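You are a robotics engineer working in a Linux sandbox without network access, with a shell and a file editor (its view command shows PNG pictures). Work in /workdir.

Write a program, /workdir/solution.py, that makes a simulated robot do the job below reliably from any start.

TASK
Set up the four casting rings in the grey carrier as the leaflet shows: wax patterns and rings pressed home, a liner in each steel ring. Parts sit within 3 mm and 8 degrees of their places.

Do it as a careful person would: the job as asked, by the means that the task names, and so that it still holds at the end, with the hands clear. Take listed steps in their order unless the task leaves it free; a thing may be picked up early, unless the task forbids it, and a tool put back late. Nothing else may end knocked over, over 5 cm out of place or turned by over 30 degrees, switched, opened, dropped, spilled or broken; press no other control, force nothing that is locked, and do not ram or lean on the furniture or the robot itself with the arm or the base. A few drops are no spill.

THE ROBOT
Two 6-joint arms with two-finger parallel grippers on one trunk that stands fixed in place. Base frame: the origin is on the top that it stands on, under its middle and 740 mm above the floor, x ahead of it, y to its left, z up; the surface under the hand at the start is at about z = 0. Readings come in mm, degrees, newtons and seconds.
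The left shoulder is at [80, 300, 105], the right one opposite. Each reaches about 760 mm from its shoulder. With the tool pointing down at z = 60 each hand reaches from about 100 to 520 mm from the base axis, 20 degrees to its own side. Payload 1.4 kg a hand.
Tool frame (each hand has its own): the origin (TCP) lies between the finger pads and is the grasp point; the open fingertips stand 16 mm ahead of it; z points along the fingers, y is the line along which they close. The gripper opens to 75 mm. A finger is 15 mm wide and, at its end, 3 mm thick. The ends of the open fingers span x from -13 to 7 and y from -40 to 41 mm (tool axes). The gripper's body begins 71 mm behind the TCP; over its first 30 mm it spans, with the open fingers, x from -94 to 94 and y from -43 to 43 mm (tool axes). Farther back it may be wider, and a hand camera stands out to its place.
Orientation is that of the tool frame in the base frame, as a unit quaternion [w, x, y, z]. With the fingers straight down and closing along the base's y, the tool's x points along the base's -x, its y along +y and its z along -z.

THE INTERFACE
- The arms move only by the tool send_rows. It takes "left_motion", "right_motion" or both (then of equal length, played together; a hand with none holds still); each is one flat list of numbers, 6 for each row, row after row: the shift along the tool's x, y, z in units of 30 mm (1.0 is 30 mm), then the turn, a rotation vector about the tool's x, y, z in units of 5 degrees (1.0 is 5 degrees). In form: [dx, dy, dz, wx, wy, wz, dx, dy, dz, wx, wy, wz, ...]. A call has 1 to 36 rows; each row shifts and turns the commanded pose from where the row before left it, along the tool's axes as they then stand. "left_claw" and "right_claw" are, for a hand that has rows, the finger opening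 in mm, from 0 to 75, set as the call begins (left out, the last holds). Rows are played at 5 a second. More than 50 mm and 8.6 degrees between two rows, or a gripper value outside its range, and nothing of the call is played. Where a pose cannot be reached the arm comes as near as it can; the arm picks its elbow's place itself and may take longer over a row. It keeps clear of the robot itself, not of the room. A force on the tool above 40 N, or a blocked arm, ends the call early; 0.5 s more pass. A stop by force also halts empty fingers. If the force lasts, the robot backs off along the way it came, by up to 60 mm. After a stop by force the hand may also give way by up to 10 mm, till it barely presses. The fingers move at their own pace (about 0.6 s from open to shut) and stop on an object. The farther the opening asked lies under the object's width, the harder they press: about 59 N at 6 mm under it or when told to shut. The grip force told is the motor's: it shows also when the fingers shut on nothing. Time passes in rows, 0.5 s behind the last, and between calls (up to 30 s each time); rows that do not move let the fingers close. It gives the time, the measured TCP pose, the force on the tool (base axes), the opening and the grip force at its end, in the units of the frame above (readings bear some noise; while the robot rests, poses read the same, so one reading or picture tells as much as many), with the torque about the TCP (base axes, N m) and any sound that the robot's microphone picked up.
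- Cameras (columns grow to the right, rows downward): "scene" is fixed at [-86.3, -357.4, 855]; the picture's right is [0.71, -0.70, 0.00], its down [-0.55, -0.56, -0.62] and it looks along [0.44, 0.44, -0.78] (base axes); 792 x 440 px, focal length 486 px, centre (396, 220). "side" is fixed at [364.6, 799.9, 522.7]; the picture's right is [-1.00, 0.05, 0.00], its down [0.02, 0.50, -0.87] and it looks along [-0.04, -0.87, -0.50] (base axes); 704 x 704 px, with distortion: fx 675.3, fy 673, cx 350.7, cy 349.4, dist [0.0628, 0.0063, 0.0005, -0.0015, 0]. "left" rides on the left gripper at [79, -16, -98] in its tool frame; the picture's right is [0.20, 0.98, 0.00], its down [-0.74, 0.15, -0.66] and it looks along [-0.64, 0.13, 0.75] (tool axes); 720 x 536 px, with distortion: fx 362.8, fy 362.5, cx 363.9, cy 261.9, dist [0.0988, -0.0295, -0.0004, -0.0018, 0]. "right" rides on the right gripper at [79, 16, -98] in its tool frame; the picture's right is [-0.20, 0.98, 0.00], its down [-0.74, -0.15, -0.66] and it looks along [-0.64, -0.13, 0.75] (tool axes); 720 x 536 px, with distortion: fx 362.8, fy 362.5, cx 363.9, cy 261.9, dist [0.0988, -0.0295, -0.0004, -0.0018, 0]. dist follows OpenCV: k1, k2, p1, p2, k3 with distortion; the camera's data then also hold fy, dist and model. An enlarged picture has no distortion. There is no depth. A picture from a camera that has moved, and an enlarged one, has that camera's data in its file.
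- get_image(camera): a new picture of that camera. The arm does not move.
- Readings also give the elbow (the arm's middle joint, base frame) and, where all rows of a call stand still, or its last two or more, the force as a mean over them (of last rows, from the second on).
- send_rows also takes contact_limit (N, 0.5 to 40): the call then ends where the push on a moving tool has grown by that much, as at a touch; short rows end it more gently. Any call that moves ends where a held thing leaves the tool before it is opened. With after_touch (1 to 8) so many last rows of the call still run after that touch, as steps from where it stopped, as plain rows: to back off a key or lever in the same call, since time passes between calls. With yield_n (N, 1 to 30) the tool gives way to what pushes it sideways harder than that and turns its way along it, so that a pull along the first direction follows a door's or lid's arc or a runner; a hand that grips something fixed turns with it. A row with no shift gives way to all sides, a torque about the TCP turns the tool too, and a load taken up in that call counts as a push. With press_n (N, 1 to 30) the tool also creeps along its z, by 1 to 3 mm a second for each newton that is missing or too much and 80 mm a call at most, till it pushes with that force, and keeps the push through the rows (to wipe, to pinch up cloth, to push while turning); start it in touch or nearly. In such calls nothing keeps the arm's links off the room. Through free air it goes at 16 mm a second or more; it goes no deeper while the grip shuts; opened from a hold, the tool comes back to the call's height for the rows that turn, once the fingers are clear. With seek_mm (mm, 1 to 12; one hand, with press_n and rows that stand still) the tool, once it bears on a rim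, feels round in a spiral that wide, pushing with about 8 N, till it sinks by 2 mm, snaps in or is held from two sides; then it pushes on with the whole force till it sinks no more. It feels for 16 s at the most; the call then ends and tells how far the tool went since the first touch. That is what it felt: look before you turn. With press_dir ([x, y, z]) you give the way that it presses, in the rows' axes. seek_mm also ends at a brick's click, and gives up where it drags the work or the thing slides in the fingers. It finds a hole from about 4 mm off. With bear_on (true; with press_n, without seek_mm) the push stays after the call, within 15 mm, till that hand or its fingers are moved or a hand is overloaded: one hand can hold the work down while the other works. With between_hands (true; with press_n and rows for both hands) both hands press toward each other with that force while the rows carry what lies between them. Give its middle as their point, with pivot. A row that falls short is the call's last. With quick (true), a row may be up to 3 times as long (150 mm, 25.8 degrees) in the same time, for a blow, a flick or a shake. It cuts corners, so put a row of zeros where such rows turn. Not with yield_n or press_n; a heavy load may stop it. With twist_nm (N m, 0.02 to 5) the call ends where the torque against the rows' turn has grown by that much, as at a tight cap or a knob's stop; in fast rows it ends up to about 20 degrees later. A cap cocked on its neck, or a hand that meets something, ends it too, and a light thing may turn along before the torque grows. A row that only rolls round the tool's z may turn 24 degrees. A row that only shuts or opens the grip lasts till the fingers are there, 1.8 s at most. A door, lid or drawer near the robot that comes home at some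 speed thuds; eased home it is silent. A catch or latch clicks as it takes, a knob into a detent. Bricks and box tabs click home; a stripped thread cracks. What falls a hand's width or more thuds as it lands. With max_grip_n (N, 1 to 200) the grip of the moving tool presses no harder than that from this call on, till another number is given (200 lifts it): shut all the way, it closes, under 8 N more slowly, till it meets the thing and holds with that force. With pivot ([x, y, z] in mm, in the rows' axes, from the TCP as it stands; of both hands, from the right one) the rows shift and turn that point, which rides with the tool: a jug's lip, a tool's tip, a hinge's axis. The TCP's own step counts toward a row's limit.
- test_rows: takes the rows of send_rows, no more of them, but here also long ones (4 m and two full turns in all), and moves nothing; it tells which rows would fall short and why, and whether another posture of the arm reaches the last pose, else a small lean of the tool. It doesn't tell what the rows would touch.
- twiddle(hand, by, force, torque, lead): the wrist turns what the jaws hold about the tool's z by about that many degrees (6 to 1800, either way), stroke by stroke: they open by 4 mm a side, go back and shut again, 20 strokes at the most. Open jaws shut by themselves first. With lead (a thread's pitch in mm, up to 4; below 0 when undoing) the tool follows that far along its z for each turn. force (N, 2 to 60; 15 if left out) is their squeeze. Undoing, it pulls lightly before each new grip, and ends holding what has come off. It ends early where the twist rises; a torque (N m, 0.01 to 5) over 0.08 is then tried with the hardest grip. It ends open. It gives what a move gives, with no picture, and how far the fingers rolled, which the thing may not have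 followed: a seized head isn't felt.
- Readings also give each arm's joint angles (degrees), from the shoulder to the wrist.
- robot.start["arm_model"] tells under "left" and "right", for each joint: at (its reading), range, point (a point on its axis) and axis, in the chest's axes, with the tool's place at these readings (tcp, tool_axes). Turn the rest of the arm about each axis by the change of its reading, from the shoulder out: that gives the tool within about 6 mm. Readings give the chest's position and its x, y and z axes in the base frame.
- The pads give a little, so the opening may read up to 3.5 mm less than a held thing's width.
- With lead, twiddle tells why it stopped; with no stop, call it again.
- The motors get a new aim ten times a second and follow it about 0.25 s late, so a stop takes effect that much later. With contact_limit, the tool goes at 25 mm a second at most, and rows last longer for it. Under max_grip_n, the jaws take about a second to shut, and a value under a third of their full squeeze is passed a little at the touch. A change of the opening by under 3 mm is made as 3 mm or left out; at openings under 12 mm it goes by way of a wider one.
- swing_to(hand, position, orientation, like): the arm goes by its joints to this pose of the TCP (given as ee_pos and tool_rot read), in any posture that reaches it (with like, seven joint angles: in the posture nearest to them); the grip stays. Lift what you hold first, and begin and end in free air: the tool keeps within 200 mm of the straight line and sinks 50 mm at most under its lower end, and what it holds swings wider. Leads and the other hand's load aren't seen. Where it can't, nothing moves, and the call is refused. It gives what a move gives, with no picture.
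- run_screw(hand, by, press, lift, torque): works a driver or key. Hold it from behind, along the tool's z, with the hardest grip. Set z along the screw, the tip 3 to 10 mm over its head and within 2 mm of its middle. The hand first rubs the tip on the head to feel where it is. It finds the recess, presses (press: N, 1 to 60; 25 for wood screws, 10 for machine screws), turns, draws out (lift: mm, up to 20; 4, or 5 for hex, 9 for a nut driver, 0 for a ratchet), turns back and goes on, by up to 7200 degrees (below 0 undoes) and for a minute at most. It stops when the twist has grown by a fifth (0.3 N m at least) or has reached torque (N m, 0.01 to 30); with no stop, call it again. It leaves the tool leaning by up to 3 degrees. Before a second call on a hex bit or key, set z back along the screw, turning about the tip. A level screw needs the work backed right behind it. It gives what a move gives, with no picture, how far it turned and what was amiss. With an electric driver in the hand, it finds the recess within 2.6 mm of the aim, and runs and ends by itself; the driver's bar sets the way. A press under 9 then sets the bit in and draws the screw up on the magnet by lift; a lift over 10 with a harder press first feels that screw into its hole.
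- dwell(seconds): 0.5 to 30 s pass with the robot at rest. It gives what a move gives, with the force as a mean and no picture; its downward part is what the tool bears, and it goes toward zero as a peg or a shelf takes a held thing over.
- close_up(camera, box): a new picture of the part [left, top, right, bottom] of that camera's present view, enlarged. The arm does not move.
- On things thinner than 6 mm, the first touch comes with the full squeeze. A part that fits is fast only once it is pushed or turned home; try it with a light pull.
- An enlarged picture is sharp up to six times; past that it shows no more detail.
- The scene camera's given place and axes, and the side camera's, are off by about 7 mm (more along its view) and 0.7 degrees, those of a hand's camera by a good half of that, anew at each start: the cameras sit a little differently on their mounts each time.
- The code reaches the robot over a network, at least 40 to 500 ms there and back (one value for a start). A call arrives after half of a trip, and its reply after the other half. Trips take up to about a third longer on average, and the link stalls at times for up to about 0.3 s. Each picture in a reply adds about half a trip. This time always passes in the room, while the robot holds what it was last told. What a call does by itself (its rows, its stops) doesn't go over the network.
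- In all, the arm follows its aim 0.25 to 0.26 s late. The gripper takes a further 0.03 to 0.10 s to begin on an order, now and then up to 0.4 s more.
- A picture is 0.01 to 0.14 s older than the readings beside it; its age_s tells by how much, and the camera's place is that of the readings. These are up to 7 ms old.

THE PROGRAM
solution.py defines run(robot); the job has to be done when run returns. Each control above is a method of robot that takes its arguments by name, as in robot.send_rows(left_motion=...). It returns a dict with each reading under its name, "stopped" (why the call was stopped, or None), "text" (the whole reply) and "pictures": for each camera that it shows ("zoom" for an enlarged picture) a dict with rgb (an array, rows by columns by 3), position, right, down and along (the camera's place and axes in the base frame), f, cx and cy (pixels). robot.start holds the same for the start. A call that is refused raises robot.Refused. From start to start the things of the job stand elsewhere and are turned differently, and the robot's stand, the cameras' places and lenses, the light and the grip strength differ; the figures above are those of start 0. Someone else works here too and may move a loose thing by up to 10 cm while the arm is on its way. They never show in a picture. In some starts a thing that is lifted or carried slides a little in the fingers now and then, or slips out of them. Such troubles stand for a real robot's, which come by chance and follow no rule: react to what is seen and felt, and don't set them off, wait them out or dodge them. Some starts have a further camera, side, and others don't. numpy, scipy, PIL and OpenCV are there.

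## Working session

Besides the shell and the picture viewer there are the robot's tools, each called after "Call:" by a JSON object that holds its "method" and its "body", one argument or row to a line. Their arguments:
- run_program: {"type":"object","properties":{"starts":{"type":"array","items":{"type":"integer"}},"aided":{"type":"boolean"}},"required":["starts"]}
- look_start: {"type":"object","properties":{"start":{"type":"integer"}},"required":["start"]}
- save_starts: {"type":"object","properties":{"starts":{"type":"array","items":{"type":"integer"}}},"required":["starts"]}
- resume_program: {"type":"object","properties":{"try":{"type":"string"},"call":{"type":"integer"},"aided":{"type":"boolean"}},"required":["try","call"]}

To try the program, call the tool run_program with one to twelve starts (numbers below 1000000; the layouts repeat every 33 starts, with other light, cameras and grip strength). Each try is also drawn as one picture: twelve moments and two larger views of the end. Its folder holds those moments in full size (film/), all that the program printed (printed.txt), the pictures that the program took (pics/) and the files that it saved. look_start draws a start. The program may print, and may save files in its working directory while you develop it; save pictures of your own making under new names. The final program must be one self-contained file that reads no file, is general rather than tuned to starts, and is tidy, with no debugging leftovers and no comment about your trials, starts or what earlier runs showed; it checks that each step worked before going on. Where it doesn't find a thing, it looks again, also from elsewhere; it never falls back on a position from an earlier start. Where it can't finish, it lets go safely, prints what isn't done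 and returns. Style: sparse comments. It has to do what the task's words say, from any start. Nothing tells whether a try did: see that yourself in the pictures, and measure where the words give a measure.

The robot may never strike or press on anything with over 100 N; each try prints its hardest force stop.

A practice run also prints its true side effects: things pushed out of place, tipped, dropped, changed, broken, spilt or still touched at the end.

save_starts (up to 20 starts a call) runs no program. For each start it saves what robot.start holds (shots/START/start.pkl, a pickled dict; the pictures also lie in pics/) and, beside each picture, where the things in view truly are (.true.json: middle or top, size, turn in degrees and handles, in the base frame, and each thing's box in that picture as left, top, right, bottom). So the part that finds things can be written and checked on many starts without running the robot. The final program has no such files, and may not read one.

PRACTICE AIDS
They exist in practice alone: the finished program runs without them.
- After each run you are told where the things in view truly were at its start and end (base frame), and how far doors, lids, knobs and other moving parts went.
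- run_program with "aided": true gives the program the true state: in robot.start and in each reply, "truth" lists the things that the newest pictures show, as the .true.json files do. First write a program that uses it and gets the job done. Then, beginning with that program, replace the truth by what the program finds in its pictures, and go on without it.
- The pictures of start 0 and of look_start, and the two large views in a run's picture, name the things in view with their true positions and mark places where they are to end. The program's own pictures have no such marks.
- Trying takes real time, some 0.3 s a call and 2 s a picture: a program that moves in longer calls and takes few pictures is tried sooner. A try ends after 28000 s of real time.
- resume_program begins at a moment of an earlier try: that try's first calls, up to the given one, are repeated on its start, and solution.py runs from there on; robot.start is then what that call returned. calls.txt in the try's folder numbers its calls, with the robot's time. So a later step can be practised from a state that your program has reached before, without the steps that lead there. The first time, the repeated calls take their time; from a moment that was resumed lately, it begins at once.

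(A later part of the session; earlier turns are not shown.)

```bash
cd /workdir; cat src/e_world.py src/x_dev.py
```

```text
# ---------------------------------------------------------------- the room and the ways through it

MAST = np.array([(0, 0, 15, 58)] + [(-.28 * z, 0, z, 42) for z in range(60, 700, 35)], float)
ARM_FOOT = np.array([(60, 300, z, 52) for z in (20, 65)], float)
TIPS, LIMB_BALLS = 24, 14


class World:
    def __init__(self, robot):
        self.robot = robot
        self.arms = [Arm(robot, name) for name in ('left', 'right')]
        self.arms[1].partner, self.arms[0].partner = self.arms
        self.parts, self.leaflets, self.clutter, self.carrier = parts_list(), [], None, None
        self.views, self.in_doubt = [], False

    def loose(self, ignore=()):
        """The parts whose place is known and that no hand holds."""
        return [p for p in self.parts if p.pose is not None and p not in ignore and all(p is not a.held for a in self.arms)]

    def robot_balls(self, arm):
        """All of the robot that does not belong to this arm's moving links."""
        other = arm.partner
        return np.vstack([MAST, ARM_FOOT, ARM_FOOT * [1, -1, 1, 1], other.balls(other.q, other.width, load=False)])

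    def look(self, arm, point=None, half=None):
        other = arm.partner
        fingers = place_balls(other.tool, finger_balls(FINGER_FILLING, other.width))
        return View(arm, np.vstack([self.robot_balls(arm), fingers, arm.balls(arm.q, arm.width)[-LIMB_BALLS:]]), point, half)

    def apart(self, balls, arm, q):
        """The distance between balls and an arm at given joint angles."""
        theirs = arm.balls(q, arm.width)
        mine, theirs = (b[..., np.r_[0:52:5, 52:b.shape[-2]], :] for b in (balls, theirs))
        return (length(mine[..., None, :3] - theirs[:, :3]) - mine[..., None, 3] - theirs[:, 3]).min((-1, -2))

    def room(self, arm, q, width, ignore=(), load=True, alone=False):
        """The least distance between an arm and everything else. Fingertips may touch the table and the carrier."""
        balls = arm.balls(q, width, load)
        p, r = balls[..., :3], balls[..., 3]
        x, y, z = np.moveaxis(p, -1, 0)
        if self.clutter is None:
            gap = np.minimum.reduce([(455 + .5 * z - x) * .89, z - np.clip(60 - .5 * (y + 100), 60, 100), 720 - abs(y)])
        else:
            allowance = np.repeat([20, 4, -6], [TIPS, z.shape[-1] - TIPS - LIMB_BALLS, LIMB_BALLS])
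            gap = np.minimum(z, self.carrier.distance(p)) + allowance
            for thing in [self.clutter] + self.leaflets + self.loose(ignore):
                gap = np.minimum(gap, thing.distance(p))
        gap, other = np.minimum((gap - r)[..., :-3].min(-1), arm.body_gap(q, balls) / 2), arm.partner
        return gap if alone else np.minimum(gap, self.apart(balls, other, other.q) - 15 - arm.shyness)

    def margins(self, arm, q, width):
        """The room, and the height over anything that may have been put on the table unseen."""
        balls = arm.balls(q, width)[..., :-5, :]
        return np.stack([self.room(arm, q, width), (balls[..., 2] - balls[..., 3]).min(-1) - 32], -1)

    def route(self, arm, goal, width):
        """Joint waypoints to a goal, with margins that may shrink only near either end."""
        start = arm.q
        ends = np.array([start, goal])
        levers = np.array([500, 500, 400, 280, 220, 150.])
        at_ends = self.margins(arm, ends, width)

        def passable(a, b):
            q = np.linspace(a, b, int(length((b - a) * levers) / 25) + 3)
            away = length((q[:, None] - ends) * levers)[..., None]
            return (self.margins(arm, q, width) > np.minimum(18, (at_ends - 2 + .1 * away).min(1))).all()

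        if passable(start, goal):
            return [goal]
        trees = [[start]], [[goal]]
        for k in range(400):
            t = (k % 2, rng.uniform())[k > 11]
            T = arm.tool_at(start + t * (goal - start))
            q = arm.joints_for(shift(z=rng.uniform(20, 100)) @ T) if k < 12 else \
                start + t * (goal - start) + rng.normal([0, -8, -12, 0, 0, 0], 6 + k / 20) * DEG * [1, 1, 1, 1.5, 1.5, 2]
            q = np.clip(q, arm.low + 3 * DEG, arm.high - 3 * DEG)
            if np.isnan(q).any() or self.margins(arm, q, width).min() < (18, 10)[k % 3 == 2]:
                continue
            found = []
            for tree in trees:
                near = sorted(tree, key=lambda path: length((path[-1] - q) * levers))[:2]
                path = next((path for path in [tree[0]] + near if passable(path[-1], q)), None)
                if path:
                    tree.append(path + [q])
                    found.append(path)
            if len(found) == 2:
                return found[0][1:] + [q] + found[1][::-1]
        raise Setback('no free way')

    def travel(self, arm, goal, width=None):
        if np.isnan(goal).any():
            raise Setback('out of reach')
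        for _ in range(3):
            try:
                return arm.follow(self.route(arm, goal, max(width or 0, arm.width)), width=width, hold=2)
            except Refusal:
                continue
        raise Setback('the arm cannot go there')

    def park(self, arm):
        goal = np.array([55 * arm.side, -25, 5, -12, 0, 0]) * DEG
        if abs(arm.q - goal).max() > 4 * DEG:
            self.travel(arm, goal)

    def sees(self, arm, q, points, width=0.):
        """Which points the camera would see from these joint angles."""
        camera = arm.tool_at(q) @ arm.lens_pose()
        p = apply(inv(camera), points)
        inside = (abs(p[:, 0]) < .85 * p[:, 2]) & (p[:, 1] > -.62 * p[:, 2]) & (p[:, 1] < .25 * p[:, 2])
        own = arm.balls(q, width)
        balls = np.vstack([np.delete(own, np.s_[69:76], 0), self.robot_balls(arm)])
        inside[inside] = ~blocked(camera[:3, 3], points[inside], balls + [0, 0, 0, 2])
        return inside, camera[:3, 3]

    def survey_poses(self, arm, count):
        """Joint angles from which the camera covers this arm's half of the table."""
        points = grid(np.arange(0, 601, 30), np.arange(-90, 750 if arm.side > 0 else 420, 30) * arm.side, [10.])
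        q = rng.uniform([-100, -60, -50, -50, -40, -112], [100, 50, 45, -5, 40, 112], (2500, 6)) * DEG
        T = arm.tool_at(q)
        q = q[(T[:, 2, 3] > 110) & (T[:, 2, 3] < 300) & ((T @ arm.mount)[:, 2, 2] < -.45)]
        q = q[self.room(arm, q, 0) > 30]
        worth = []
        for pose in q:
            seen, eye = self.sees(arm, pose, points)
            reach = length(points - eye)
            worth.append(seen * np.clip((520 - reach) / 150, 0, 1) * np.clip((eye[2] / reach - .5) / .2, 0, 1))
        worth, wanted, chosen = np.array(worth), np.ones(len(points)), []
        for _ in range(count):
            best = (worth @ wanted).argmax()
            wanted *= 1 - .65 * worth[best]
            worth[abs(q - q[best]).max(-1) < 15 * DEG] = 0
            chosen.append(q[best])
        return chosen

    def tour(self, arm, poses):
        """Takes a whole picture at each of the poses."""
        poses, views = list(poses), []
        while poses:
            q = poses.pop(int(length((np.array(poses) - arm.q) * [2, 1, 1, 1, 1, 1]).argmin()))
            try:
                self.travel(arm, q, 0)
                views.append(self.look(arm))
            except Setback:
                continue
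        self.views += views
        return views

    def survey(self):
        self.views = []
        for arm in self.arms:
            self.tour(arm, self.survey_poses(arm, 10 if arm.side > 0 else 7))
            self.park(arm)

    def target_poses(self, arm, point, count, taken):
        """Joint angles that differ as much as may be and all see a point."""
        corners, q = point + grid([-60, 0, 60], [-60, 0, 60], [0]), np.zeros((0, 6))
        for far in (300, 300, 400, 520, 700):
            more = look_poses(arm, point, (.65 * far, far), 4000)
            more = more[arm.tool_at(more)[:, 2, 3] < 280][:500]
            q = np.vstack([q] + [pose for pose in more[self.room(arm, more, 0) > 28]
                                 for seen, eye in [self.sees(arm, pose, corners)]
                                 if seen.all() and eye[2] > .3 * length(eye - point)])
            if len(q) > 4 * count:
                break
        chosen = []
        for _ in range(min(count, len(q))):
            others = np.array(taken + chosen or [arm.q])
            chosen.append(q[length((q[:, None] - others) * [2, 1.5, 1.5, 1, 1, .6]).min(-1).argmax()])
        return chosen

    def balance(self):
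        """Takes each camera's colour cast from the table, and where it sees its own fingertips."""
        points = grid(np.arange(120, 430, 10), np.arange(-280, 300, 10), [0.])
        for arm in self.arms:
            views = [view for view in self.views if view.arm is arm]
            if views:
                samples = [view.sample(view.chroma(), view.project(points))[view.shows(points)] for view in views]
                arm.cast = (np.median(np.vstack(samples), 0) - TABLE_CHROMA).astype(np.float32)
                arm.fingertip = find_fingertip(views)
        for view in self.views:
            view.cache = {}

    def sight_carrier(self, views):
        return [(view, inv(view.pose) @ T) for view in views for T in [find_discs(view)] if T is not None]

    def get_bearings(self):
        """Looks over the whole table and calibrates both arms on the carrier. Gives the carrier's pose."""
        for arm in self.arms:
            arm.swing(np.r_[arm.q[0], 0, 0, -20 * DEG, 0, arm.q[5]])
        for arm in self.arms:
            self.park(arm)
        for _ in range(3):
            self.survey()
            self.balance()
            sightings = self.sight_carrier(self.views)
            if not sightings:
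                continue
            carrier, misses = calibrate(self.arms, sightings)
            for arm in self.arms:
                taken = []
                for count in (3, 8, 4, 4):
                    if sum(view.arm is arm for view, _ in sightings) < 11 or len(taken) < 8:
                        poses = self.target_poses(arm, carrier[:3, 3], count, taken)
                        sightings += self.sight_carrier(self.tour(arm, poses))
                        carrier, misses = calibrate(self.arms, sightings)
                        taken += poses
                self.park(arm)
            if len(misses) > 9 and np.percentile(misses, 80) < 5:
                for view in self.views:
                    view.update()
                return carrier
        raise Setback('the carrier was not found')

    def map_table(self):
        self.carrier = Carrier(self.get_bearings())
        self.leaflets = find_leaflets(self.views)
        self.take_stock(self.parts)

    def remap(self):
        """Looks over the table again, for the carrier and for the parts that are not where they were."""
        for arm in self.arms:
            self.park(arm)
        self.survey()
        fits = [self.fit_carrier(pose) for pose in (self.carrier.pose, track_carrier(self.views, self.carrier.pose))]
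        self.move_carrier(max(fits, key=lambda pair: pair[1])[0])
        self.take_stock([part for part in self.parts if not part.placed and (part.pose is None or part.is_gone(self.views))])

    def fit_carrier(self, pose):
        self.move_carrier(pose)
        near = sorted(self.views, key=lambda view: length(view.eye - pose[:3, 3]) + 1e3 * ~view.shows(pose[:3, 3]))[:5]
        pose, _ = search(near, self.carrier.shape, pose, pose, [4, 4, .01, 1e-4, 1e-4, .02], self.loose(), 3.)
        note('carrier', pose[:2, 3], support(near, self.carrier.shape, pose, 1.5, self.loose()))
        return pose, support(near, self.carrier.shape, pose, 1.5, self.loose())

    def move_carrier(self, pose):
        for part in self.parts:
            if part.placed:
                part.pose = pose @ inv(self.carrier.pose) @ part.pose
        self.carrier.pose = pose

    def take_stock(self, parts):
        """Maps the clutter and searches the pictures for parts, wherever nothing else is known to be."""
        self.clutter = Clutter(self.views)
        for part in parts:
            part.pose, part.guesses = None, []
        places = grid(np.arange(-30, 660, 3.), np.arange(-400, 800, 3.), [0.])
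        places = places[self.clutter.on_table(places)]
        for patterns in (False, True):
            for thing in [self.carrier] + self.leaflets + [p for p in self.loose() if p.kind != 'pattern']:
                places = places[thing.distance(places + 10 * UP) > 3]
            found = [(score - max(0, length(T[:3, 3] - self.carrier.pose[:3, 3]) - 300) / 1500, part, T)
                     for part in parts if (part.kind == 'pattern') == patterns
                     for score, T in candidates(self.views, part, places) if score > .25]
            for _, part, T in sorted(found, key=lambda entry: -entry[0]):
                centre = apply(T, part.middle)
                taken = any(p.distance(centre * [1, 1, .5]) < 3 for p in self.loose([part]) if p.kind != 'pattern')
                if not taken and all(length(centre - apply(guess, part.middle)) > 20 for guess in part.guesses):
                    part.guesses.append(T)
                    part.pose = part.guesses[0]
        for part in parts:
            part.guesses = part.guesses[1:4]
        note('found', [(p.name, None if p.pose is None else p.centre, len(p.guesses)) for p in parts])
        self.clutter.explain([self.carrier] + self.leaflets + self.loose())
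        self.views = []

    def viewpoints(self, arm, point, size, subject):
        """Joint angles from which the camera sees around a point, the rays to the camera, and how good each view is."""
        q, eyes, around = [], [], point + grid([-size, 0, size], [-size, 0, size], [0])
        for near, far in ((150, 250), (220, 340), (320, 520)):
            more = look_poses(arm, point, (near, far), 5000, (-60, 35))[:700]
            for pose in more[self.margins(arm, more, 0).min(-1) > 14][:250]:
                seen, eye = self.sees(arm, pose, around)
                if seen.sum() > 7:
                    q, eyes = q + [pose], eyes + [eye]
            if len(q) > 25:
                break
        if not q:
            raise Setback('it cannot be seen')
        eyes = np.array(eyes)
        rays = around + unit(eyes[:, None] - around) * np.arange(20, 260, 9.)[:, None, None, None]
        hidden = np.any([thing.distance(rays) < 2 for thing in self.leaflets + self.loose(subject) + [self.clutter]], (0, 1))
        return np.array(q), eyes, -length(eyes - point) / 600 - 1.5 * hidden.mean(-1)

    def two_sides(self, point, size, subject):
        """Brings a camera to two places from which it sees a point well, and yields its arm at each."""
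        arm = min(self.arms, key=lambda arm: length(arm.shoulder[:3, 3] - point))
        self.park(arm.partner)
        q, eyes, worth = self.viewpoints(arm, point, size, subject)
        rays = unit(eyes - point)
        first = (worth + rays[:, 2] - length(q - arm.q) / 15).argmax()
        second = (worth + length(np.cross(rays, rays[first])) + .6 * rays[:, 2] - length(q - q[first]) / 12).argmax()
        for k in (first, second):
            self.travel(arm, q[k], 0)
            yield arm


import os, pickle, time, resource
cv2.setNumThreads(1)
np.set_printoptions(precision=1, suppress=True, linewidth=170)
SAVE = True
LOG = dict(n=0, file=None, robot=None, part='')


def note(*a):
    with open('log.txt', 'a') as f:
        print('[%d]' % LOG['robot'].calls, *[round(float(x), 2) if isinstance(x, (float, np.floating)) else x for x in a], file=f)


def show(tag, views, part, pose, share, *extra, screens=()):
    LOG['n'] += 1
    ims = []
    for v in views:
        im = (255 * (v.rgb / 255.) ** .7).astype(np.uint8).copy()
        T = pose @ getattr(part, 'squash', np.eye(4))
        pts, _ = visible_outline(v, part.shape, T, 2., screens)
        for p in v.project(apply(T, pts)):
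            cv2.circle(im, (int(round(p[0])), int(round(p[1]))), 1, (255, 0, 255), -1)
        cv2.putText(im, '%d %s %.2f' % (LOG['n'], tag, share), (8, 28), 0, .9, (255, 255, 255), 2)
        ims.append(cv2.resize(im, (720, 540)))
    cv2.imwrite('v%03d.jpg' % LOG['n'], np.hstack(ims)[..., ::-1])
    if SAVE:
        pickle.dump(dict(views=[{k: (v.name if k == 'arm' else v) for k, v in v.__dict__.items() if k != 'cache'} for v in views], pose=pose, name=getattr(part, 'name', 'carrier'),
                     screens=[(p.name, p.pose) for p in screens], extra=extra, squash=getattr(part, 'squash', None)), open('v%03d.pkl' % LOG['n'], 'wb'))
    note('#%d' % LOG['n'], tag, 'share %.2f' % share, *extra)


class Proxy:
    def __init__(self, robot, calls=0):
        self.r, self.calls, self.start, self.Refused = robot, calls, robot.start, robot.Refused

    def __getattr__(self, name):
        if name.startswith('__') or name == 'r':
        def call(**k):
            self.calls += 1
            reply = getattr(self.r, name)(**k)
            if name != 'close_up':
                text = reply['text']
                odd = [l for l in text.split('\n') if any(w in l for w in ('sound', 'click', 'thud', 'crack', 'hear'))]
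                if reply['stopped'] or odd:
                    note('!!', name, reply['stopped'], odd)
                self.last = reply
            return reply
        return call


def freeze(o):
    if isinstance(o, (Part, Carrier, Leaflet, Clutter, Arm)):
        return {k: v for k, v in o.__dict__.items() if k in ('guesses', 'tries', 'presses', 'tried', 'cleared', 'pose', 'placed', 'snapped', 'done', 'doubted', 'fingertip', 'errors', 'cast', 'lag_precision', 'lag_evidence', 'aim', 'q', 'width', 'lens', 'in_hand', 'height', 'ground', 'table', 'bare')}


def checkpoint(w, part=None):
    if part is not None:
        note('=====', part.name, 't=%.0f cpu=%.0f rss=%d' % (time.time() - LOG['t0'], time.process_time(), resource.getrusage(0).ru_maxrss // 1024))
    d = dict(parts=[freeze(p) for p in w.parts], carrier=freeze(w.carrier), leaflets=[freeze(l) for l in w.leaflets],
             clutter=freeze(w.clutter), arms=[freeze(a) for a in w.arms], held=[(a.held and a.held.name, a.taken_at, a.held and a.held.squash) for a in w.arms], calls=w.robot.calls, start={k: v for k, v in w.robot.start.items() if k != 'pictures'})
    pickle.dump(d, open('ck%d.pkl' % w.robot.calls, 'wb'))
    if part is not None and w.robot.calls > 2000:
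        raise RuntimeError('too many calls')


def restore(path, robot):
    d = pickle.load(open(path, 'rb'))
    robot.start = dict(d['start'], pictures={n: a['lens'] for n, a in zip(('left', 'right'), d['arms'])})
    robot.calls = d['calls']
    w = Job(robot)
    for o, s in zip(w.parts + w.arms, d['parts'] + d['arms']):
        o.__dict__.update(s)
    for a, (name, taken, squash) in zip(w.arms, d.get('held', [])):
        if name:
            a.held, a.taken_at = next(p for p in w.parts if p.name == name), taken
            a.held.squash = squash
    w.carrier, w.leaflets = Carrier(d['carrier']['pose']), [Leaflet(l['pose']) for l in d['leaflets']]
    w.clutter = Clutter.__new__(Clutter)
    w.clutter.__dict__.update(d['clutter'])
    w.clutter.explain([])
    for a in w.arms:
        a.subject = a.held or w.next_part() or w.parts[0]
    return w


def run(robot):
    import traceback
    robot = LOG['robot'] = Proxy(robot)
    LOG['t0'] = time.time()
    w = restore(RESUME, robot) if RESUME else Job(robot)
    try:
        if not RESUME:
            w.map_table()
            note('map', w.carrier.pose[:2, 3])
        experiment(w) if 'experiment' in globals() else w.work()
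    except Exception:
        note(traceback.format_exc())
        print(traceback.format_exc()[-200:])
        if w.clutter is not None:
            checkpoint(w)
        return
    w.free_hands()
    checkpoint(w)
    note('END t=%.0f' % (time.time() - LOG['t0']))
    for part in w.parts:
        if not part.done:
            print(f'Not done: the {part.name} ({part.trouble}).')
```

```bash
cd /workdir; sed -n 1,330p src/f_job.py
```

```text
# ---------------------------------------------------------------- planning

PAD = np.array([0., 0., 9.])
SPINS = np.arange(0, 360, 10) * DEG
INFEASIBLE = -99
# The height in a part's own frame at which it is gripped; a pattern may also be taken by its ball, to move it aside.
GRIP = {'base': 15.5, 'pattern': 32, 'ring': 36, 'liner': 42}
BALL = 18.5
# Heights over the table: a part's foot once home, the mouth that it enters, its foot on arrival and when let go.
SEAT = {'base': 8.4, 'pattern': 20.1, 'ring': 13.9, 'liner': 13.9}
MOUTH = {'base': 14, 'pattern': 30.4, 'ring': 25.4, 'liner': 67.9}
ARRIVAL = {'base': 40, 'pattern': 56, 'ring': 72, 'liner': 88}
RELEASE = {'base': 8.4, 'pattern': 23.6, 'ring': 17, 'liner': 67.9}
# How far over its seat a part's foot may stand for a push from above to take it home.
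PROUD = {'base': 4, 'pattern': 7.5, 'ring': 7, 'liner': 42}

Grip = namedtuple('Grip', 'height girth opening')
Plan = namedtuple('Plan', 'worth arm tool hold grip move')


def usual_grip(part, clearance=9):
    return Grip(GRIP[part.kind], 2 * part.shape.radius, min(75, 2 * (part.shape.radius + clearance)))


def grasps(part, pose, grip, floor=0):
    """Tool poses that take a part, the part's pose in the tool for each, and how much each is disliked."""
    by_ball = grip.height == BALL
    pad = np.array([1 if by_ball else -3, 0, 12]) if part.kind == 'pattern' else PAD
    if lean(pose) < 40 * DEG:
        tilts = {'base': (0, 15, 30), 'pattern': (0, 20, 40), 'ring': (0, 15, 30, 45), 'liner': (0, 15, 30)}[part.kind]
        yaws, tilts = grid(SPINS, np.unique(np.outer([-1, 1], tilts))).T
        tools = pose @ tool_pose(grip.height * UP, yaws, tilts * DEG) @ shift(*-pad)
        return tools, inv(tools) @ pose, abs(tilts) / 5 + 25 * abs(tools[:, 2, 1])
    ends, tilts = pose[None], (-45, -30, -15, 0, 15, 30, 34, 38, 42, 46)
    if part.kind in ('ring', 'liner'):
        ends, tilts = np.array([pose, pose @ shift(z=part.shape.height) @ turn(X, np.pi)]), tilts[3:]
    end, way, tilt, roll = grid(range(len(ends)), (1, -1), tilts, (0, -15, 15)).T
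    ends, points = ends[end], apply(ends[end], grip.height * UP)
    yaws = np.arctan2(way * ends[:, 1, 2], way * ends[:, 0, 2])
    tools = tool_pose(points, yaws, way * tilt * DEG, roll * DEG) @ shift(*-pad)
    costs = 9. * (roll != 0)
    if part.kind == 'pattern':
        tips = place_balls(tools, finger_balls(FINGER, grip.opening - 8))
        level = np.maximum(points[:, 2] - (5.7 if by_ball else 14), floor) + .7
        tools[:, 2, 3] += level - (tips[..., 2] - tips[..., 3]).min(-1)
        stem_hidden = np.maximum(tilt + 51 - lean(pose) / DEG, 0)
        costs = 2.2 * costs + (abs(tilt) / 8 if by_ball else stem_hidden / 3)
    return tools, inv(tools) @ ends, costs


def pressing_width(part):
    """The opening at which the fingertips bear on a part's crowns or on either side of its rim."""
    if part.kind == 'pattern':
        return max(0, 2 * part.shape.crowns[0, 0] - 3)
    inner, outer = part.shape.solids[0, :2]
    return inner + outer - (5 if part.kind == 'liner' else 3)


class Planner(World):
    def holder(self, part):
        """The thing that a part goes into."""
        kind = 'ring' if part.kind == 'liner' else 'base'
        return self.carrier if part.kind == 'base' else next(p for p in self.parts if (p.kind, p.pocket) == (kind, part.pocket))

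    def seat(self, part):
        return shift(*apply(self.carrier.pose, (*POCKETS[part.pocket], 0))[:2], SEAT[part.kind])

    def mouth(self, part):
        return np.r_[self.seat(part)[:2, 3], MOUTH[part.kind]]

    def pocket_mates(self, part):
        return [p for p in self.parts if p.pocket == part.pocket and (p.placed or p is part)]

    def ease(self, arm, tools, width, ignore, least, rises=(0, 25, 55)):
        """The room that an arm has while it comes down to each tool pose, marked down for poses that have failed."""
        q = np.array([arm.joints_for(shift(z=rise) @ tools) for rise in rises])
        ease = np.minimum((arm.slack(q).min(0) / DEG - 3) * 2, 15)
        ok = ease > max(least, 0)
        for poses in q:
            if ok.any():
                ease[ok] = np.minimum(ease[ok], self.room(arm, poses[ok], width, ignore, False, True))
                ok &= ease > least
        if ok.any():
            for tool in arm.subject.tried[-5:]:
                ease -= 5 * (length(untwist(inv(tool) @ tools) / np.repeat([50, 25 * DEG], 3)) < 1)
        return np.where(ok, ease, INFEASIBLE)

    def fitting_ease(self, arm, part, tools, least=0):
        return self.ease(arm, tools, 2 * part.shape.radius + 10, [part, self.holder(part)], least, (0, 30, 65))

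    def fitting(self, arm, part, in_hand, least=0):
        """The best tool pose for setting a held part into its seat, and the room there."""
        tools = shift(*self.seat(part)[:2, 3], RELEASE[part.kind]) @ turn(Z, SPINS) @ inv(in_hand)
        ease = self.fitting_ease(arm, part, tools, least)
        k = (ease - 2 * abs(np.nan_to_num(arm.joints_for(tools)[:, 4]))).argmax()
        return tools[k], ease[k]

    def pressing(self, part):
        """The arm, the tool pose and the point of the tool for pressing on a part in its seat."""
        yaws, tilts = grid(SPINS, [0, -12, 12, -25, 25]).T
        tips = np.c_[1 - 4.5 * np.sign(tilts), 0 * tilts, 16 + 0 * tilts]
        tools = tool_pose(apply(self.seat(part), part.shape.height * UP), yaws, tilts * DEG) @ shift(*-tips.T)
        ease = np.array([self.ease(arm, tools, pressing_width(part), self.pocket_mates(part), 0, (-5, 30)) for arm in self.arms])
        if ease.max() == INFEASIBLE:
            raise Setback('no room to press on it')
        worth = ease - abs(tilts) / 3 - [length(np.nan_to_num(arm.joints_for(tools)) * [1, 0, 0, 0, 0, 2]) for arm in self.arms]
        if part.kind == 'pattern':
            crowns = part.shape.crowns @ part.pose[:3, :3].T
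            for side in (-1, 1):
                fingertips = side * part.shape.crowns[0, 0] * tools[:, None, :2, 1]
                worth -= 2 * length(fingertips - (crowns - crowns.mean(0))[:, :2]).min(-1)
        side, k = np.unravel_index(worth.argmax(), worth.shape)
        return self.arms[side], tools[k], tips[k]

    def taking_ease(self, arm, part, tools, grip, least):
        """Like ease, for fingers that must also have nothing else between them as they shut."""
        ease = self.ease(arm, tools, grip.opening, [] if grip.height == BALL else [part], least)
        ok = ease > INFEASIBLE
        ease[ok] = np.where(self.ease(arm, tools[ok], grip.girth, [part], least - 1, [0]) > INFEASIBLE, ease[ok], INFEASIBLE)
        return ease

    def direct_plan(self, part, pose, grip, known, floor=0, most=np.inf):
        """The best way of taking a part from a pose straight to its seat."""
        tools, holds, costs = grasps(part, pose, grip, floor)
        plans = []
        for arm in self.arms:
            ease = np.full(len(tools), float(INFEASIBLE))
            for k in np.flatnonzero((costs < most) & (holds[:, 2, 2] < -.45)):
                key = arm.name, *np.round(holds[k, :3, 2] * 20), np.round(inv(holds[k])[2, 3])
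                if key not in known:
                    known[key] = self.fitting(arm, part, holds[k], 2.5)[1]
                ease[k] = known[key]
            ok = ease > INFEASIBLE
            ease[ok] = np.minimum(ease[ok], self.taking_ease(arm, part, tools[ok], grip, 2.5))
            plans += [Plan(ease[k] - costs[k] + 5, arm, tools[k], holds[k], grip, None) for k in np.flatnonzero(ease > INFEASIBLE)]
        return max(plans, key=lambda plan: plan.worth, default=Plan(INFEASIBLE, *[None] * 5))

    def plan_with(self, part, grip, aside, leeway):
        """The best plan for a grip. It may be only a move on the table, to where the part can be taken better."""
        over_carrier = self.carrier.distance(apply(part.pose, [grip.height * UP]) * [1, 1, 0])[0] < 0
        floor, known = 14 * over_carrier, {}
        best = self.direct_plan(part, part.pose, grip, known, floor, 0 if aside or grip.height == BALL else np.inf)
        if best.worth < 14:
            tools, holds, costs = grasps(part, part.pose, grip, floor)
            takes = [(arm, self.taking_ease(arm, part, tools, grip, 1 - leeway) - costs - 15) for arm in self.arms]
            for move in self.free_moves(part):
                if best.worth > max(worth.max() for _, worth in takes) + 14:
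                    break
                after = max(self.direct_plan(part, move @ part.pose, usual_grip(part), known, most=8).worth - 5, -12)
                for arm, worth in takes:
                    k = np.flatnonzero(worth + after > best.worth)
                    both = np.minimum(worth[k], self.ease(arm, move @ tools[k], grip.opening, [part], 1) - costs[k] - 15)
                    for j, value in zip(k, both + after):
                        if value > best.worth:
                            best = Plan(value, arm, tools[j], holds[j], grip, move)
        return best

    def plan(self, part, aside, leeway):
        """How to take a part, or None. With leeway the fingers may brush against things."""
        grips = [usual_grip(part), usual_grip(part, 4.5)]
        if part.kind == 'pattern' and lean(part.pose) > 40 * DEG:
            flat = abs(lean(part.pose) - lean(part.rests[0])) < 15 * DEG and part.underside < 4
            grips.insert(2 if flat else 0, Grip(BALL, 8, 17))
        for grip in grips:
            plan = self.plan_with(part, grip, aside, leeway)
            if plan.arm:
                note('plan', part.name, 'worth %.1f' % plan.worth, plan.arm.name, 'tilt %.0f' % (lean(plan.tool @ DOWN) / DEG), 'roll %.0f' % (np.arcsin(plan.tool[2, 1]) / DEG), plan.move is not None, grip, leeway)
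                return plan
        return None

    def free_moves(self, part):
        """Moves without tilt that bring a part to a free place on the table."""
        places = np.c_[rng.uniform([170, -200], [440, 330], (3000, 2)), np.zeros(3000)]
        places[:, 1] += max(0, self.carrier.pose[1, 3] - 200)
        things = [self.carrier, self.clutter] + self.leaflets + self.loose([part])
        room = np.min([thing.distance(places + z * UP) for thing in things for z in (10, 30)], 0)
        places = places[(room > part.shape.radius + 28) & self.clutter.on_table(places)][:240]
        moves = shift(*places.T) @ turn(Z, rng.uniform(0, 2 * np.pi, len(places))) @ shift(*-part.centre[:2])
        return moves @ shift(z=np.clip(part.underside, 0, 2) - part.underside)


# ---------------------------------------------------------------- the job

class Job(Planner):
    def leads(self, part):
        """Yields poses near which a loose part may be: as known, as a new look over the table gives, then in the pockets."""
        for again in (False, True):
            if again:
                part.pose = None
                self.remap()
            if part.pose is not None:
                yield part.pose
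            while part.guesses:
                yield part.guesses.pop(0)
        for pocket in sorted(POCKETS, key=lambda pocket: pocket != part.pocket):
            yield self.carrier.pose @ shift(*POCKETS[pocket], SEAT[part.kind])

    def inspect(self, part):
        """Looks from two sides for a part, at its pose and around it. Gives a score, the likeliest pose and the pictures."""
        point, others = part.centre, self.loose([part])
        views = [self.look(arm, point, 60 if part.kind == 'pattern' else 80) for arm in self.two_sides(point, 22, [part])]
        self.clutter.carve(views)
        pose, score = measure(views, part, part.pose, others + [self.carrier])
        show('inspect', views, part, pose, score, apply(pose, part.middle), lean(pose) / DEG)
        found = [(score, pose, views)]
        if score < .55:
            resting = candidates(views, part, point * [1, 1, 0] + grid(*[np.arange(-60, 61, 3.)] * 2, [0]))
            starts = [(.04, T) for _, T in sorted(resting, key=lambda pair: -pair[0])[:2]]
            for doubt, pose in starts + [(.04 if part.kind == 'pattern' else .1, T) for T in anywhere(views, part, point)]:
                for _ in range(2):
                    pose, score = measure(views, part, pose, others + [self.carrier])
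                part.pose = pose
                show('around', views, part, pose, score, doubt, part.centre, lean(pose) / DEG, part.underside)
                if part.underside > -4 and all(p.placed or p.distance(part.centre[None])[0] > -2 for p in others):
                    found.append((score - doubt, pose, views))
        return max(found, key=lambda entry: entry[0])

    def locate(self, part):
        """Finds and measures a loose part and its close neighbours. The more often it has failed, the longer it looks."""
        score, pose, views = 0, None, None
        for part.pose in self.leads(part):
            try:
                score, pose, views = max((score, pose, views), self.inspect(part), key=lambda entry: entry[0])
            except Setback as reason:
                note('cannot inspect', reason)
            if score > min(.45 + .04 * part.tries, .62):
                break
        if score < .42:
            part.pose, part.tries = None, part.tries + 1
            raise Setback('it was not found')
        part.pose, part.guesses = pose, part.guesses if score < .62 else []
        part.placed = part.doubted = self.stands(part)
        if abs(part.underside) < 4:
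            part.pose = shift(z=-part.underside) @ pose
        self.clutter.explain([part])
        for other in self.loose([part]):
            near = [T for T in [other.pose] + other.guesses if length(apply(T, other.middle) - part.centre) < 50]
            if near and not other.placed:
                pose, score = measure(views, other, near[0], self.loose([other]))
                show('neighbour', views, other, pose, score, apply(pose, other.middle), lean(pose) / DEG)
                other.pose = pose if score > .45 else other.pose

    def pick(self, part, plan):
        arm, grip = plan.arm, plan.grip
        part.pose, part.snapped, part.presses = plan.tool @ plan.hold, False, 0
        arm.subject.tried.append(plan.tool)
        self.park(arm.partner)
        self.travel(arm, arm.joints_for(shift(z=55) @ plan.tool), grip.opening)
        view = self.look(arm, part.centre, 32 if part.kind == 'pattern' else 52)
        pose, score = search([view], part.shape, part.pose, shift(*part.centre), [2, 2, .7, .01, .01, .03],
                             self.loose([part]), 2.)
        show('pregrasp', [view], part, pose, score)
        if score < .36:
            raise Setback('it has moved')
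        tool = shift(*(apply(pose, part.middle) - part.centre) * [1, 1, part.kind != 'pattern']) @ plan.tool
        part.pose = pose
        ok = arm.line_up(tool, PAD, 7, 1.)
        rest = arm.lower(PAD, apply(tool, PAD)[2])
        note('grasp miss', ok, untwist(inv(tool) @ arm.tool) * [1, 1, 1, 57, 57, 57], rest)
        if rest > 5:
            raise Setback('the fingers met something')
        arm.grip(0, 2 if part.soft else 14 if part.kind == 'pattern' else 30)
        arm.play([arm.aim], hold=2)
        note('width', arm.width, grip.girth)
        if not (1 - part.give) * grip.girth < arm.width < grip.girth + 2.5:
            raise Setback('the grip missed it')
        arm.held, arm.in_hand, arm.taken_at = part, inv(arm.tool) @ part.pose, arm.tool
        arm.in_hand[1, 3] -= apply(arm.in_hand, grip.height * UP)[1]
        arm.rise(55)
        if part.kind != 'pattern':
            view = self.look(arm, apply(arm.tool @ arm.in_hand, part.middle), 45)
            self.in_fingers(arm, [view], arm.tool, np.array([2, 1, 2, .03, .06, .03]))

    def in_fingers(self, arm, views, tool, spread):
        """Measures the held part, which may have slid in the fingers."""
        part = arm.held
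        if part.soft:
            across = np.r_[arm.in_hand[1, :2], 0, 0]
            part.squash = np.eye(4) - np.outer(across, across) * max(0, 1 - (arm.width + 1.3) / 2 / part.shape.radius)
        start, pivot = tool @ arm.in_hand @ part.squash, tool @ shift(*apply(arm.in_hand, GRIP[part.kind] * UP))
        pose, score = search(views, part.shape, start, pivot, spread, self.loose(), 1.3)
        if score < .68:
            slid = search(views, part.shape, start, pivot, np.maximum(spread, [4, 1, 4, .04, .14, .04]), self.loose(), 2.5)
            pose, score = slid if slid[1] > score + .05 else (pose, score)
        if score < .4:
            swung = hunt(views, part.shape, start, pivot, [6, 2, 6, .08, .3, .08], self.loose())
            pose, score = swung if swung[1] > score + .1 else (pose, score)
        pose = pose @ inv(part.squash)
        show('held', views, part, pose, score, untwist(inv(pivot) @ pose @ inv(arm.in_hand) @ inv(tool) @ pivot) * [1, 1, 1, 57, 57, 57], screens=self.loose())
        if score < .3:
            raise Setback('it cannot be made out in the fingers')
        arm.in_hand, part.pose = inv(tool) @ pose, pose

    def anchored(self, arm, part, height):
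        """A picture of a part's place, its camera set right by the thing that the part goes into.

        Where that is not clearly seen, the last correction from close by serves; without one it gives None.
        """
        holder, mouth = self.holder(part), self.mouth(part)
        view = self.look(arm, mouth + height * UP, 62 if part.kind == 'base' else 48)
        screens, tilt = self.loose([holder]) + [self.carrier] * (part.kind != 'base'), .003 if part.kind == 'base' else .015
        if arm.held or arm.partner.held:
            screens.append(part)
        near = arm.anchor is not None and length(arm.anchor.eye - view.eye) < 50
        view.offset, found = arm.anchor.offset if near else np.zeros(3), []
        before = shift(*view.offset)
        for doubt in (.4, 1, 3)[not near:]:
            spread = np.array([2, 2, 2, tilt, tilt, .005]) * doubt
            pose, score = search([view], holder.shape, before @ holder.pose, before @ shift(*mouth), spread, screens, 1 + .5 * doubt)
            found.append((score - .04 * doubt, score, pose))
            if score > .65:
                break
        _, score, pose = max(found, key=lambda entry: entry[0])
        view.sure = score > .38
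        if view.sure:
            view.offset = apply(pose @ inv(holder.pose), mouth) - mouth
        show('anchor', [view], holder, pose, score, view.offset, screens=screens)
        view.pose = shift(*-view.offset) @ view.pose
        arm.anchor = view if view.sure or near else None
        return arm.anchor

    def trusted(self, views, part):
        """The anchored pictures. If none shows the thing that a part goes into, that is to be looked for again."""
        views, holder = [view for view in views if view], self.holder(part)
        if not any(view.sure for view in views):
            self.in_doubt = True
            if holder is not self.carrier:
                holder.done, holder.doubted = False, True
```

```bash
cd /workdir; sed -n 330,640p src/f_job.py
```

```text
                holder.done, holder.doubted = False, True
            raise Setback('its place is not where it was')
        return views

    def call_witness(self, arm, part, tool):
        """Brings the other hand's camera to where it sees from the side how a part is set in. Gives its arm, or None."""
        other, mouth = arm.partner, self.mouth(part)
        hover = shift(z=mouth[2] - RELEASE[part.kind] + 5) @ tool
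        try:
            q, eyes, worth = self.viewpoints(other, mouth, 14, self.pocket_mates(part))
            rays = unit(mouth - eyes)
            worth += length(np.cross(rays, unit(mouth - (hover @ arm.mount)[:3, 3]))) - 1.5 * abs(rays[:, 2] + .55)
            hand = np.vstack([place_balls(hover, finger_balls(FINGER_FILLING, arm.width)),
                              arm.balls(arm.joints_for(hover), arm.width, load=False)]) + [0, 0, 0, 2]
            foot = mouth + grid([-.8, 0, .8], [-.8, 0, .8], [0, 1]) * [part.shape.radius, part.shape.radius, 22]
            worth -= [2 * blocked(eye, foot, hand).mean() for eye in eyes]
            for rise in (0, 35, 65):
                gap = self.apart(other.balls(q, 0), arm, arm.joints_for(shift(z=rise) @ tool))
                worth[~(gap > 35 + arm.shyness)] = INFEASIBLE
            if worth.max() > INFEASIBLE:
                self.travel(other, q[worth.argmax()], 0)
                note('witness', eyes[worth.argmax()] - mouth, worth.max())
                return other
        except Setback:
            pass
        return None

    def sight(self, arm, witness, height=5, spread=(1.2, 1, 1.2, .02, .03, .02)):
        """Measures the held part against its place. Gives the shift from the pictures to the arm's reckoning."""
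        part = arm.held
        part.pose = arm.tool @ arm.in_hand
        views = self.trusted([self.anchored(each, part, height) for each in (arm, witness) if each], part)
        if views[0].arm is not arm:
            raise Setback('the hand does not see its place')
        self.in_fingers(arm, views, shift(*-views[0].offset) @ arm.tool, spread)
        return views[0].offset

    def upright(self, arm, place):
        """The tool pose nearest to the present one that holds the part upright at a place."""
        axis = (arm.tool @ arm.in_hand)[:3, 2]
        tool = twist(np.r_[0, 0, 0, unit(np.cross(axis, UP)) * np.arccos(min(axis[2], 1))]) @ arm.tool
        return shift(*place - (tool @ arm.in_hand)[:3, 3]) @ tool

    def hold_over(self, arm, witness, place, height):
        """Lines the held part up at a height over a place, by what the cameras see."""
        tolerance = .7 if arm.held.snaps else .45
        for _ in range(5):
            offset = self.sight(arm, witness)
            foot, goal = arm.in_hand[:3, 3], self.upright(arm, place + offset)
            note('off hover', untwist(inv(arm.hover(goal, foot, height) @ arm.in_hand) @ arm.tool @ arm.in_hand) * [1, 1, 1, 57, 57, 57])
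            if arm.line_up(goal, foot, height, tolerance + .15, tries=0) and lean(arm.held.pose) < 3 * DEG:
                break
            arm.line_up(goal, foot, height, tolerance)
        return offset

    def enter(self, arm, witness):
        """Lowers the held part into its place as far as it may be let go, a liner only to the mouth."""
        part = arm.held
        mouth, bias = self.mouth(part), np.zeros(3)
        # The foot comes down along an arc, which crosses the axis at the first of these depths and ends at the second.
        crossing, depth = {'base': (0, 5), 'pattern': (2.5, 6.8), 'ring': (1.5, 4), 'liner': (0, 0)}[part.kind]
        for attempt in range(6):
            offset = self.hold_over(arm, witness, mouth + bias - crossing * UP, crossing + (3 if part.kind == 'liner' else 4.5))
            rest = arm.lower(arm.in_hand[:3, 3], mouth[2] + offset[2] - depth)
            note('lowered', rest, apply(arm.tool, arm.in_hand[:3, 3]) - offset - mouth)
            offset = self.sight(arm, witness)
            miss = part.pose[:3, 3] - mouth
            note('seen at', miss, lean(part.pose) / DEG)
            if part.snapped or miss[2] < 2.5 - depth and length(miss[:2]) < (.7 + .08 * attempt if part.kind == 'liner' else 3.5):
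                if part.kind == 'ring' and not part.snapped:
                    arm.glide(self.upright(arm, offset + [*mouth[:2], RELEASE['ring']]), step=6)
                    part.pose = shift(*-offset) @ arm.tool @ arm.in_hand
                return
            if part.kind == 'liner':
                bias[:2] = np.clip(bias - .6 * miss, -1.2, 1.2)[:2]
            arm.rise(max(mouth[2] + 5 - part.pose[2, 3], 4))
        raise Setback('it does not go in')

    def insert(self, arm):
        part = arm.held
        x, y = self.seat(part)[:2, 3]
        for _ in range(3):
            tool, ease = self.fitting(arm, part, arm.in_hand)
            note('fitting', ease, 'tilt %.0f' % (lean(tool @ DOWN) / DEG))
            if ease == INFEASIBLE:
                raise Setback('no room for the hand')
            self.park(arm.partner)
            self.travel(arm, arm.joints_for(shift(z=ARRIVAL[part.kind] - RELEASE[part.kind]) @ tool))
            witness = self.call_witness(arm, part, tool) if part.kind != 'base' else None
            part.tried.append(tool)
            offset = self.sight(arm, witness, 22, (2, 1, 2, .06, .06, .06))
            if self.fitting_ease(arm, part, self.upright(arm, [x, y, RELEASE[part.kind]])[None], -1) > INFEASIBLE:
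                break
        if part.kind == 'ring':
            arm.glide(self.upright(arm, offset + [x, y, ARRIVAL['ring'] - 8]))
        arm.glide(arm.hover(self.upright(arm, offset + self.mouth(part)), arm.in_hand[:3, 3], 6))
        self.enter(arm, witness)
        part.placed, part.doubted, part.tried = True, False, []
        self.let_go(arm)

    def let_go(self, arm):
        width = arm.width
        if arm.held:
            width = 2 * arm.held.shape.radius if arm.held.soft else width
            arm.held.squash, arm.held = np.eye(4), None
        arm.grip(min(75, width + 13), 200)
        arm.rise(60)

    def set_down(self, arm, tool):
        """Lays the held part on the table."""
        part = arm.held
        self.travel(arm, arm.joints_for(shift(z=55) @ tool))
        arm.glide(shift(z=5) @ tool)
        note('set down', arm.lower(PAD, apply(tool, PAD)[2]))
        part.pose = shift(z=tool[2, 3] - arm.tool[2, 3]) @ arm.tool @ arm.in_hand
        self.let_go(arm)

    def is_lined(self, views, liner):
        """Whether a steel ring is dull inside. A bare one mirrors the colour of its base."""
        seat = self.seat(liner)
        wall = apply(seat, ((liner.shape.radius - 1.5) * spokes(24)[0] + np.arange(20, 47, 3)[:, None, None] * UP).reshape(-1, 3))
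        samples = []
        for view in views:
            top = wall + (view.eye - wall) * (MOUTH['liner'] - wall[:, 2:]) / (view.eye[2] - wall[:, 2:])
            seen = view.shows(wall) & (length((top - seat[:3, 3])[:, :2]) < liner.shape.radius - 2.5)
            samples += list(view.sample(view.chroma(), view.project(wall[seen])) - view.arm.cast)
        note('lined', len(samples), np.median(samples, 0) if samples else None)
        return len(samples) > 10 and length(np.median(samples, 0)) < .4

    def askew(self, views, part):
        """The likeliest pose of a part that leans on the rim of what it goes into."""
        heading, tilt, depth = grid(SPINS, np.arange(0, 56, 4) * DEG, np.arange(0, 25, 4)).T
        r = 2 if part.kind == 'pattern' else part.shape.radius
        poses = shift(*self.mouth(part)) @ turn(Z, heading) @ shift(r + 1) @ turn(Y, tilt) @ shift(-r, 0, -depth)
        poses = poses[depth * np.cos(tilt) < MOUTH[part.kind] - SEAT[part.kind] + 1]
        return best_spin(views, part, poses[likeness(views, part, poses, 2.5).argmax()])

    def stands(self, part):
        """Whether a part stands in its place, so that a push from above would take it home."""
        miss = part.pose[:3, 3] - self.seat(part)[:3, 3]
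        return length(miss[:2]) < 3 and miss[2] < PROUD[part.kind] and lean(part.pose) < (15 if part.kind == 'pattern' else 9) * DEG

    def review(self, views, part):
        """Measures a part that was put in its place. Tells whether it stands there."""
        seat, screens = self.seat(part), self.loose([part]) + [self.carrier]
        pivot = shift(*self.mouth(part) - 4 * UP)
        narrow = np.array([.7, .7, 1.5, .09, .09, .15] if part.kind == 'pattern' else [.7, .7, 1.5, .04, .04, .001])
        wide = np.maximum(narrow * 2, [2, 2, 4, .1, .1, 0])
        starts = [best_spin(views, part, seat, screens), shift(z=seat[2, 3] + 1 - part.pose[2, 3]) @ part.pose]
        if part.kind == 'liner':
            starts = [seat] if self.is_lined(views, part) else []
        found = [search(views, part.shape, start, pivot, narrow, screens, 1.3) for start in starts]
        if part.kind == 'liner' or max(score for _, score in found) < .62:
            pose, score = hunt(views, part.shape, self.askew(views, part), pivot, wide, screens)
            found.append((pose, score - .03))
        pose, score = max(found, key=lambda pair: pair[1])
        show('review', views, part, pose, score, pose[:3, 3] - seat[:3, 3], lean(pose) / DEG, np.array([f[1] for f in found]) * 100, screens=screens)
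        if score > .4:
            part.pose = pose
        return score > .4 and self.stands(part)

    def examine(self, part):
        """Looks at a part's place from two sides. A part that is not in it counts as loose again."""
        sides = self.two_sides(self.mouth(part), 20, self.pocket_mates(part))
        views = self.trusted([self.anchored(arm, part, 12) for arm in sides], part)
        if not any(self.review(views, part) for _ in range(2)):
            part.placed = False
            raise Setback('it does not stand in its place')

    def is_home(self, part, tolerance=1.):
        above, straight = part.pose[2, 3] - SEAT[part.kind], lean(part.pose) < 3.5 * DEG * tolerance
        if part.snaps:
            return part.snapped or part.presses > 2 and straight and above < .7
        return straight and above < 2.2 * tolerance

    def come_over(self, part):
        """Brings a hand over a part in its place, ready to press on it."""
        arm, tool, tip = self.pressing(part)
        self.park(arm.partner)
        self.travel(arm, arm.joints_for(shift(z=18 + part.pose[2, 3] - SEAT[part.kind]) @ tool), pressing_width(part))
        return arm, tool, tip, self.anchored(arm, part, 12)

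    def press_home(self, part):
        """Presses on a part with the fingertips, harder each time until it is heard to snap in."""
        arm, tool, tip, view = self.come_over(part)
        part.tried.append(tool)
        if not view:
            raise Setback('its place cannot be seen from above')
        top, centred = part.shape.height * UP, shift(*view.offset) @ tool
        goal = shift(*apply(part.pose, top) - apply(self.seat(part), top)) @ centred
        arm.line_up(goal, tip, 4, .6)
        note('touch', arm.lower(tip, apply(goal, tip)[2] + .5), apply(arm.tool, tip) - apply(goal, tip))
        for force in (9, 17, 25, 33) if part.snaps else (4 if part.kind == 'liner' else 10,):
            sunk = min(apply(arm.tool, tip)[2] - apply(centred, tip)[2], 1)
            if sunk < -4 or part.snapped:
                break
            arm.press(shift(z=(sunk - 1.5) * part.snaps) @ centred, tip, force)
        part.presses += 1
        arm.glide(shift(z=18) @ goal)
        arm.rise(30)

    def secure(self, part):
        """Checks a part in its place, and presses on it unless it is home."""
        doubted, part.doubted = part.doubted, True
        if not part.snapped:
            view = None if doubted else self.come_over(part)[3]
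            if not (view and self.review([view], part) and (part.snaps or self.is_home(part, .8))):
                self.examine(part)
        if not self.is_home(part):
            self.press_home(part)
            if not part.snapped:
                self.examine(part)
            if not self.is_home(part):
                raise Setback('it did not go home')
        part.pose = self.seat(part) @ turn(Z, np.arctan2(part.pose[1, 0], part.pose[0, 0]))
        part.done, part.doubted = True, False

    def carry(self, part, aside=False):
        """Takes a part to its place, or to a free spot from where it can be taken better."""
        self.locate(part)
        if part.placed:
            return
        plan = self.plan(part, aside, 0)
        neighbours = [p for p in self.loose([part]) if not p.placed and length(p.centre - part.centre) < 110]
        if not plan and neighbours and not aside and part.cleared < 3:
            part.cleared += 1
            return self.carry(min(neighbours, key=lambda p: length(p.centre - part.centre)), True)
        plan = plan or self.plan(part, aside, 4) or self.plan(part, aside, 9)
        if not plan:
            raise Setback('no way to take it')
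        self.pick(part, plan)
        if plan.move is None:
            self.insert(plan.arm)
        else:
            self.set_down(plan.arm, plan.move @ plan.arm.taken_at)

    def install(self, part):
        for arm in self.arms:
            arm.subject = part
        if self.in_doubt:
            self.remap()
            self.in_doubt = False
        for _ in range(3):
            if not part.placed:
                self.carry(part)
        if not part.placed:
            raise Setback('it cannot be taken the right way')
        self.secure(part)
        for arm in self.arms:
            arm.shyness = 0

    def put_back(self, arm):
        """Lays the held part on the table, by choice where it was taken."""
        part = arm.held
        arm.rise(np.clip(80 - (arm.tool @ arm.in_hand)[2, 3], 5, 70))
        part.pose = arm.taken_at @ arm.in_hand
        tools = np.vstack([[shift(z=max(0, -part.underside))], self.free_moves(part)]) @ arm.taken_at
        worth = self.ease(arm, tools, arm.width + 13, [part], -3) + rng.uniform(0, 2, len(tools))
        worth[0] += 8 if part.underside < 4 else -20
        arm.subject.tried.append(tools[worth.argmax()])
        self.set_down(arm, tools[worth.argmax()])

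    def free_hands(self):
        """Puts down what a hand holds and lifts the hands clear."""
        for _ in range(4):
            for arm in sorted(self.arms, key=lambda arm: bool(arm.held)):
                try:
                    if arm.held and arm.width < 1:
                        part, arm.held = arm.held, None
                        part.pose, part.squash = shift(*arm.tool[:2, 3]) @ part.rests[0], np.eye(4)
                    if arm.held:
                        self.put_back(arm)
                    elif arm.tool[2, 3] < 75:
                        self.let_go(arm)
                    self.park(arm)
                except (Setback, self.robot.Refused) as reason:
                    note('free hands', arm.name, reason)

    def next_part(self):
        """The next part by the leaflet. One that keeps failing waits for the others of its step."""
        due = [part for k, part in enumerate(self.parts) if not part.done and part.tries < 7
               and all(p.done for p in self.parts[:k] if p.pocket == part.pocket)]
        return min(due, key=lambda part: (list(SEAT).index(part.kind), part.tries // 2), default=None)

    def work(self):
        for part in iter(self.next_part, None):
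            try:
                checkpoint(self, part)
                self.install(part)
            except (Setback, self.robot.Refused) as reason:
                note('SETBACK', part.name, reason)
                part.trouble, part.tries = str(reason), part.tries + 1
                self.free_hands()
            if any(arm.held for arm in self.arms):
                raise Setback('a part cannot be put down')


def run(robot):
    job = Job(robot)
    try:
        job.map_table()
        job.work()
    except (Setback, robot.Refused) as reason:
        print('Stopped early:', reason)
    job.free_hands()
    for part in job.parts:
        if not part.done:
            print(f'Not done: the {part.name} ({part.trouble}).')
```

```bash
cd /workdir; ls runs | tail -12; for d in runs/034*; do echo "== $d"; ls $d | head -5; done 2>/dev/null | head -50
```

```text
033_start34
033_start35
033_start37
033_start40
033_start43
033_start58
034_start67
034_start68
034_start70
034_start73
034_start76
034_start91
== runs/034_start67
calls.txt
ck1052.pkl
ck1167.pkl
ck1248.pkl
ck1316.pkl
== runs/034_start68
calls.txt
ck1044.pkl
ck1134.pkl
ck1211.pkl
ck1283.pkl
== runs/034_start70
calls.txt
ck1069.pkl
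ck1173.pkl
ck133.pkl
ck1401.pkl
== runs/034_start73
calls.txt
ck1006.pkl
ck1039.pkl
ck1118.pkl
ck1132.pkl
== runs/034_start76
calls.txt
ck1160.pkl
ck1339.pkl
ck137.pkl
ck1390.pkl
== runs/034_start91
calls.txt
ck1024.pkl
ck1141.pkl
ck1163.pkl
ck1228.pkl
```

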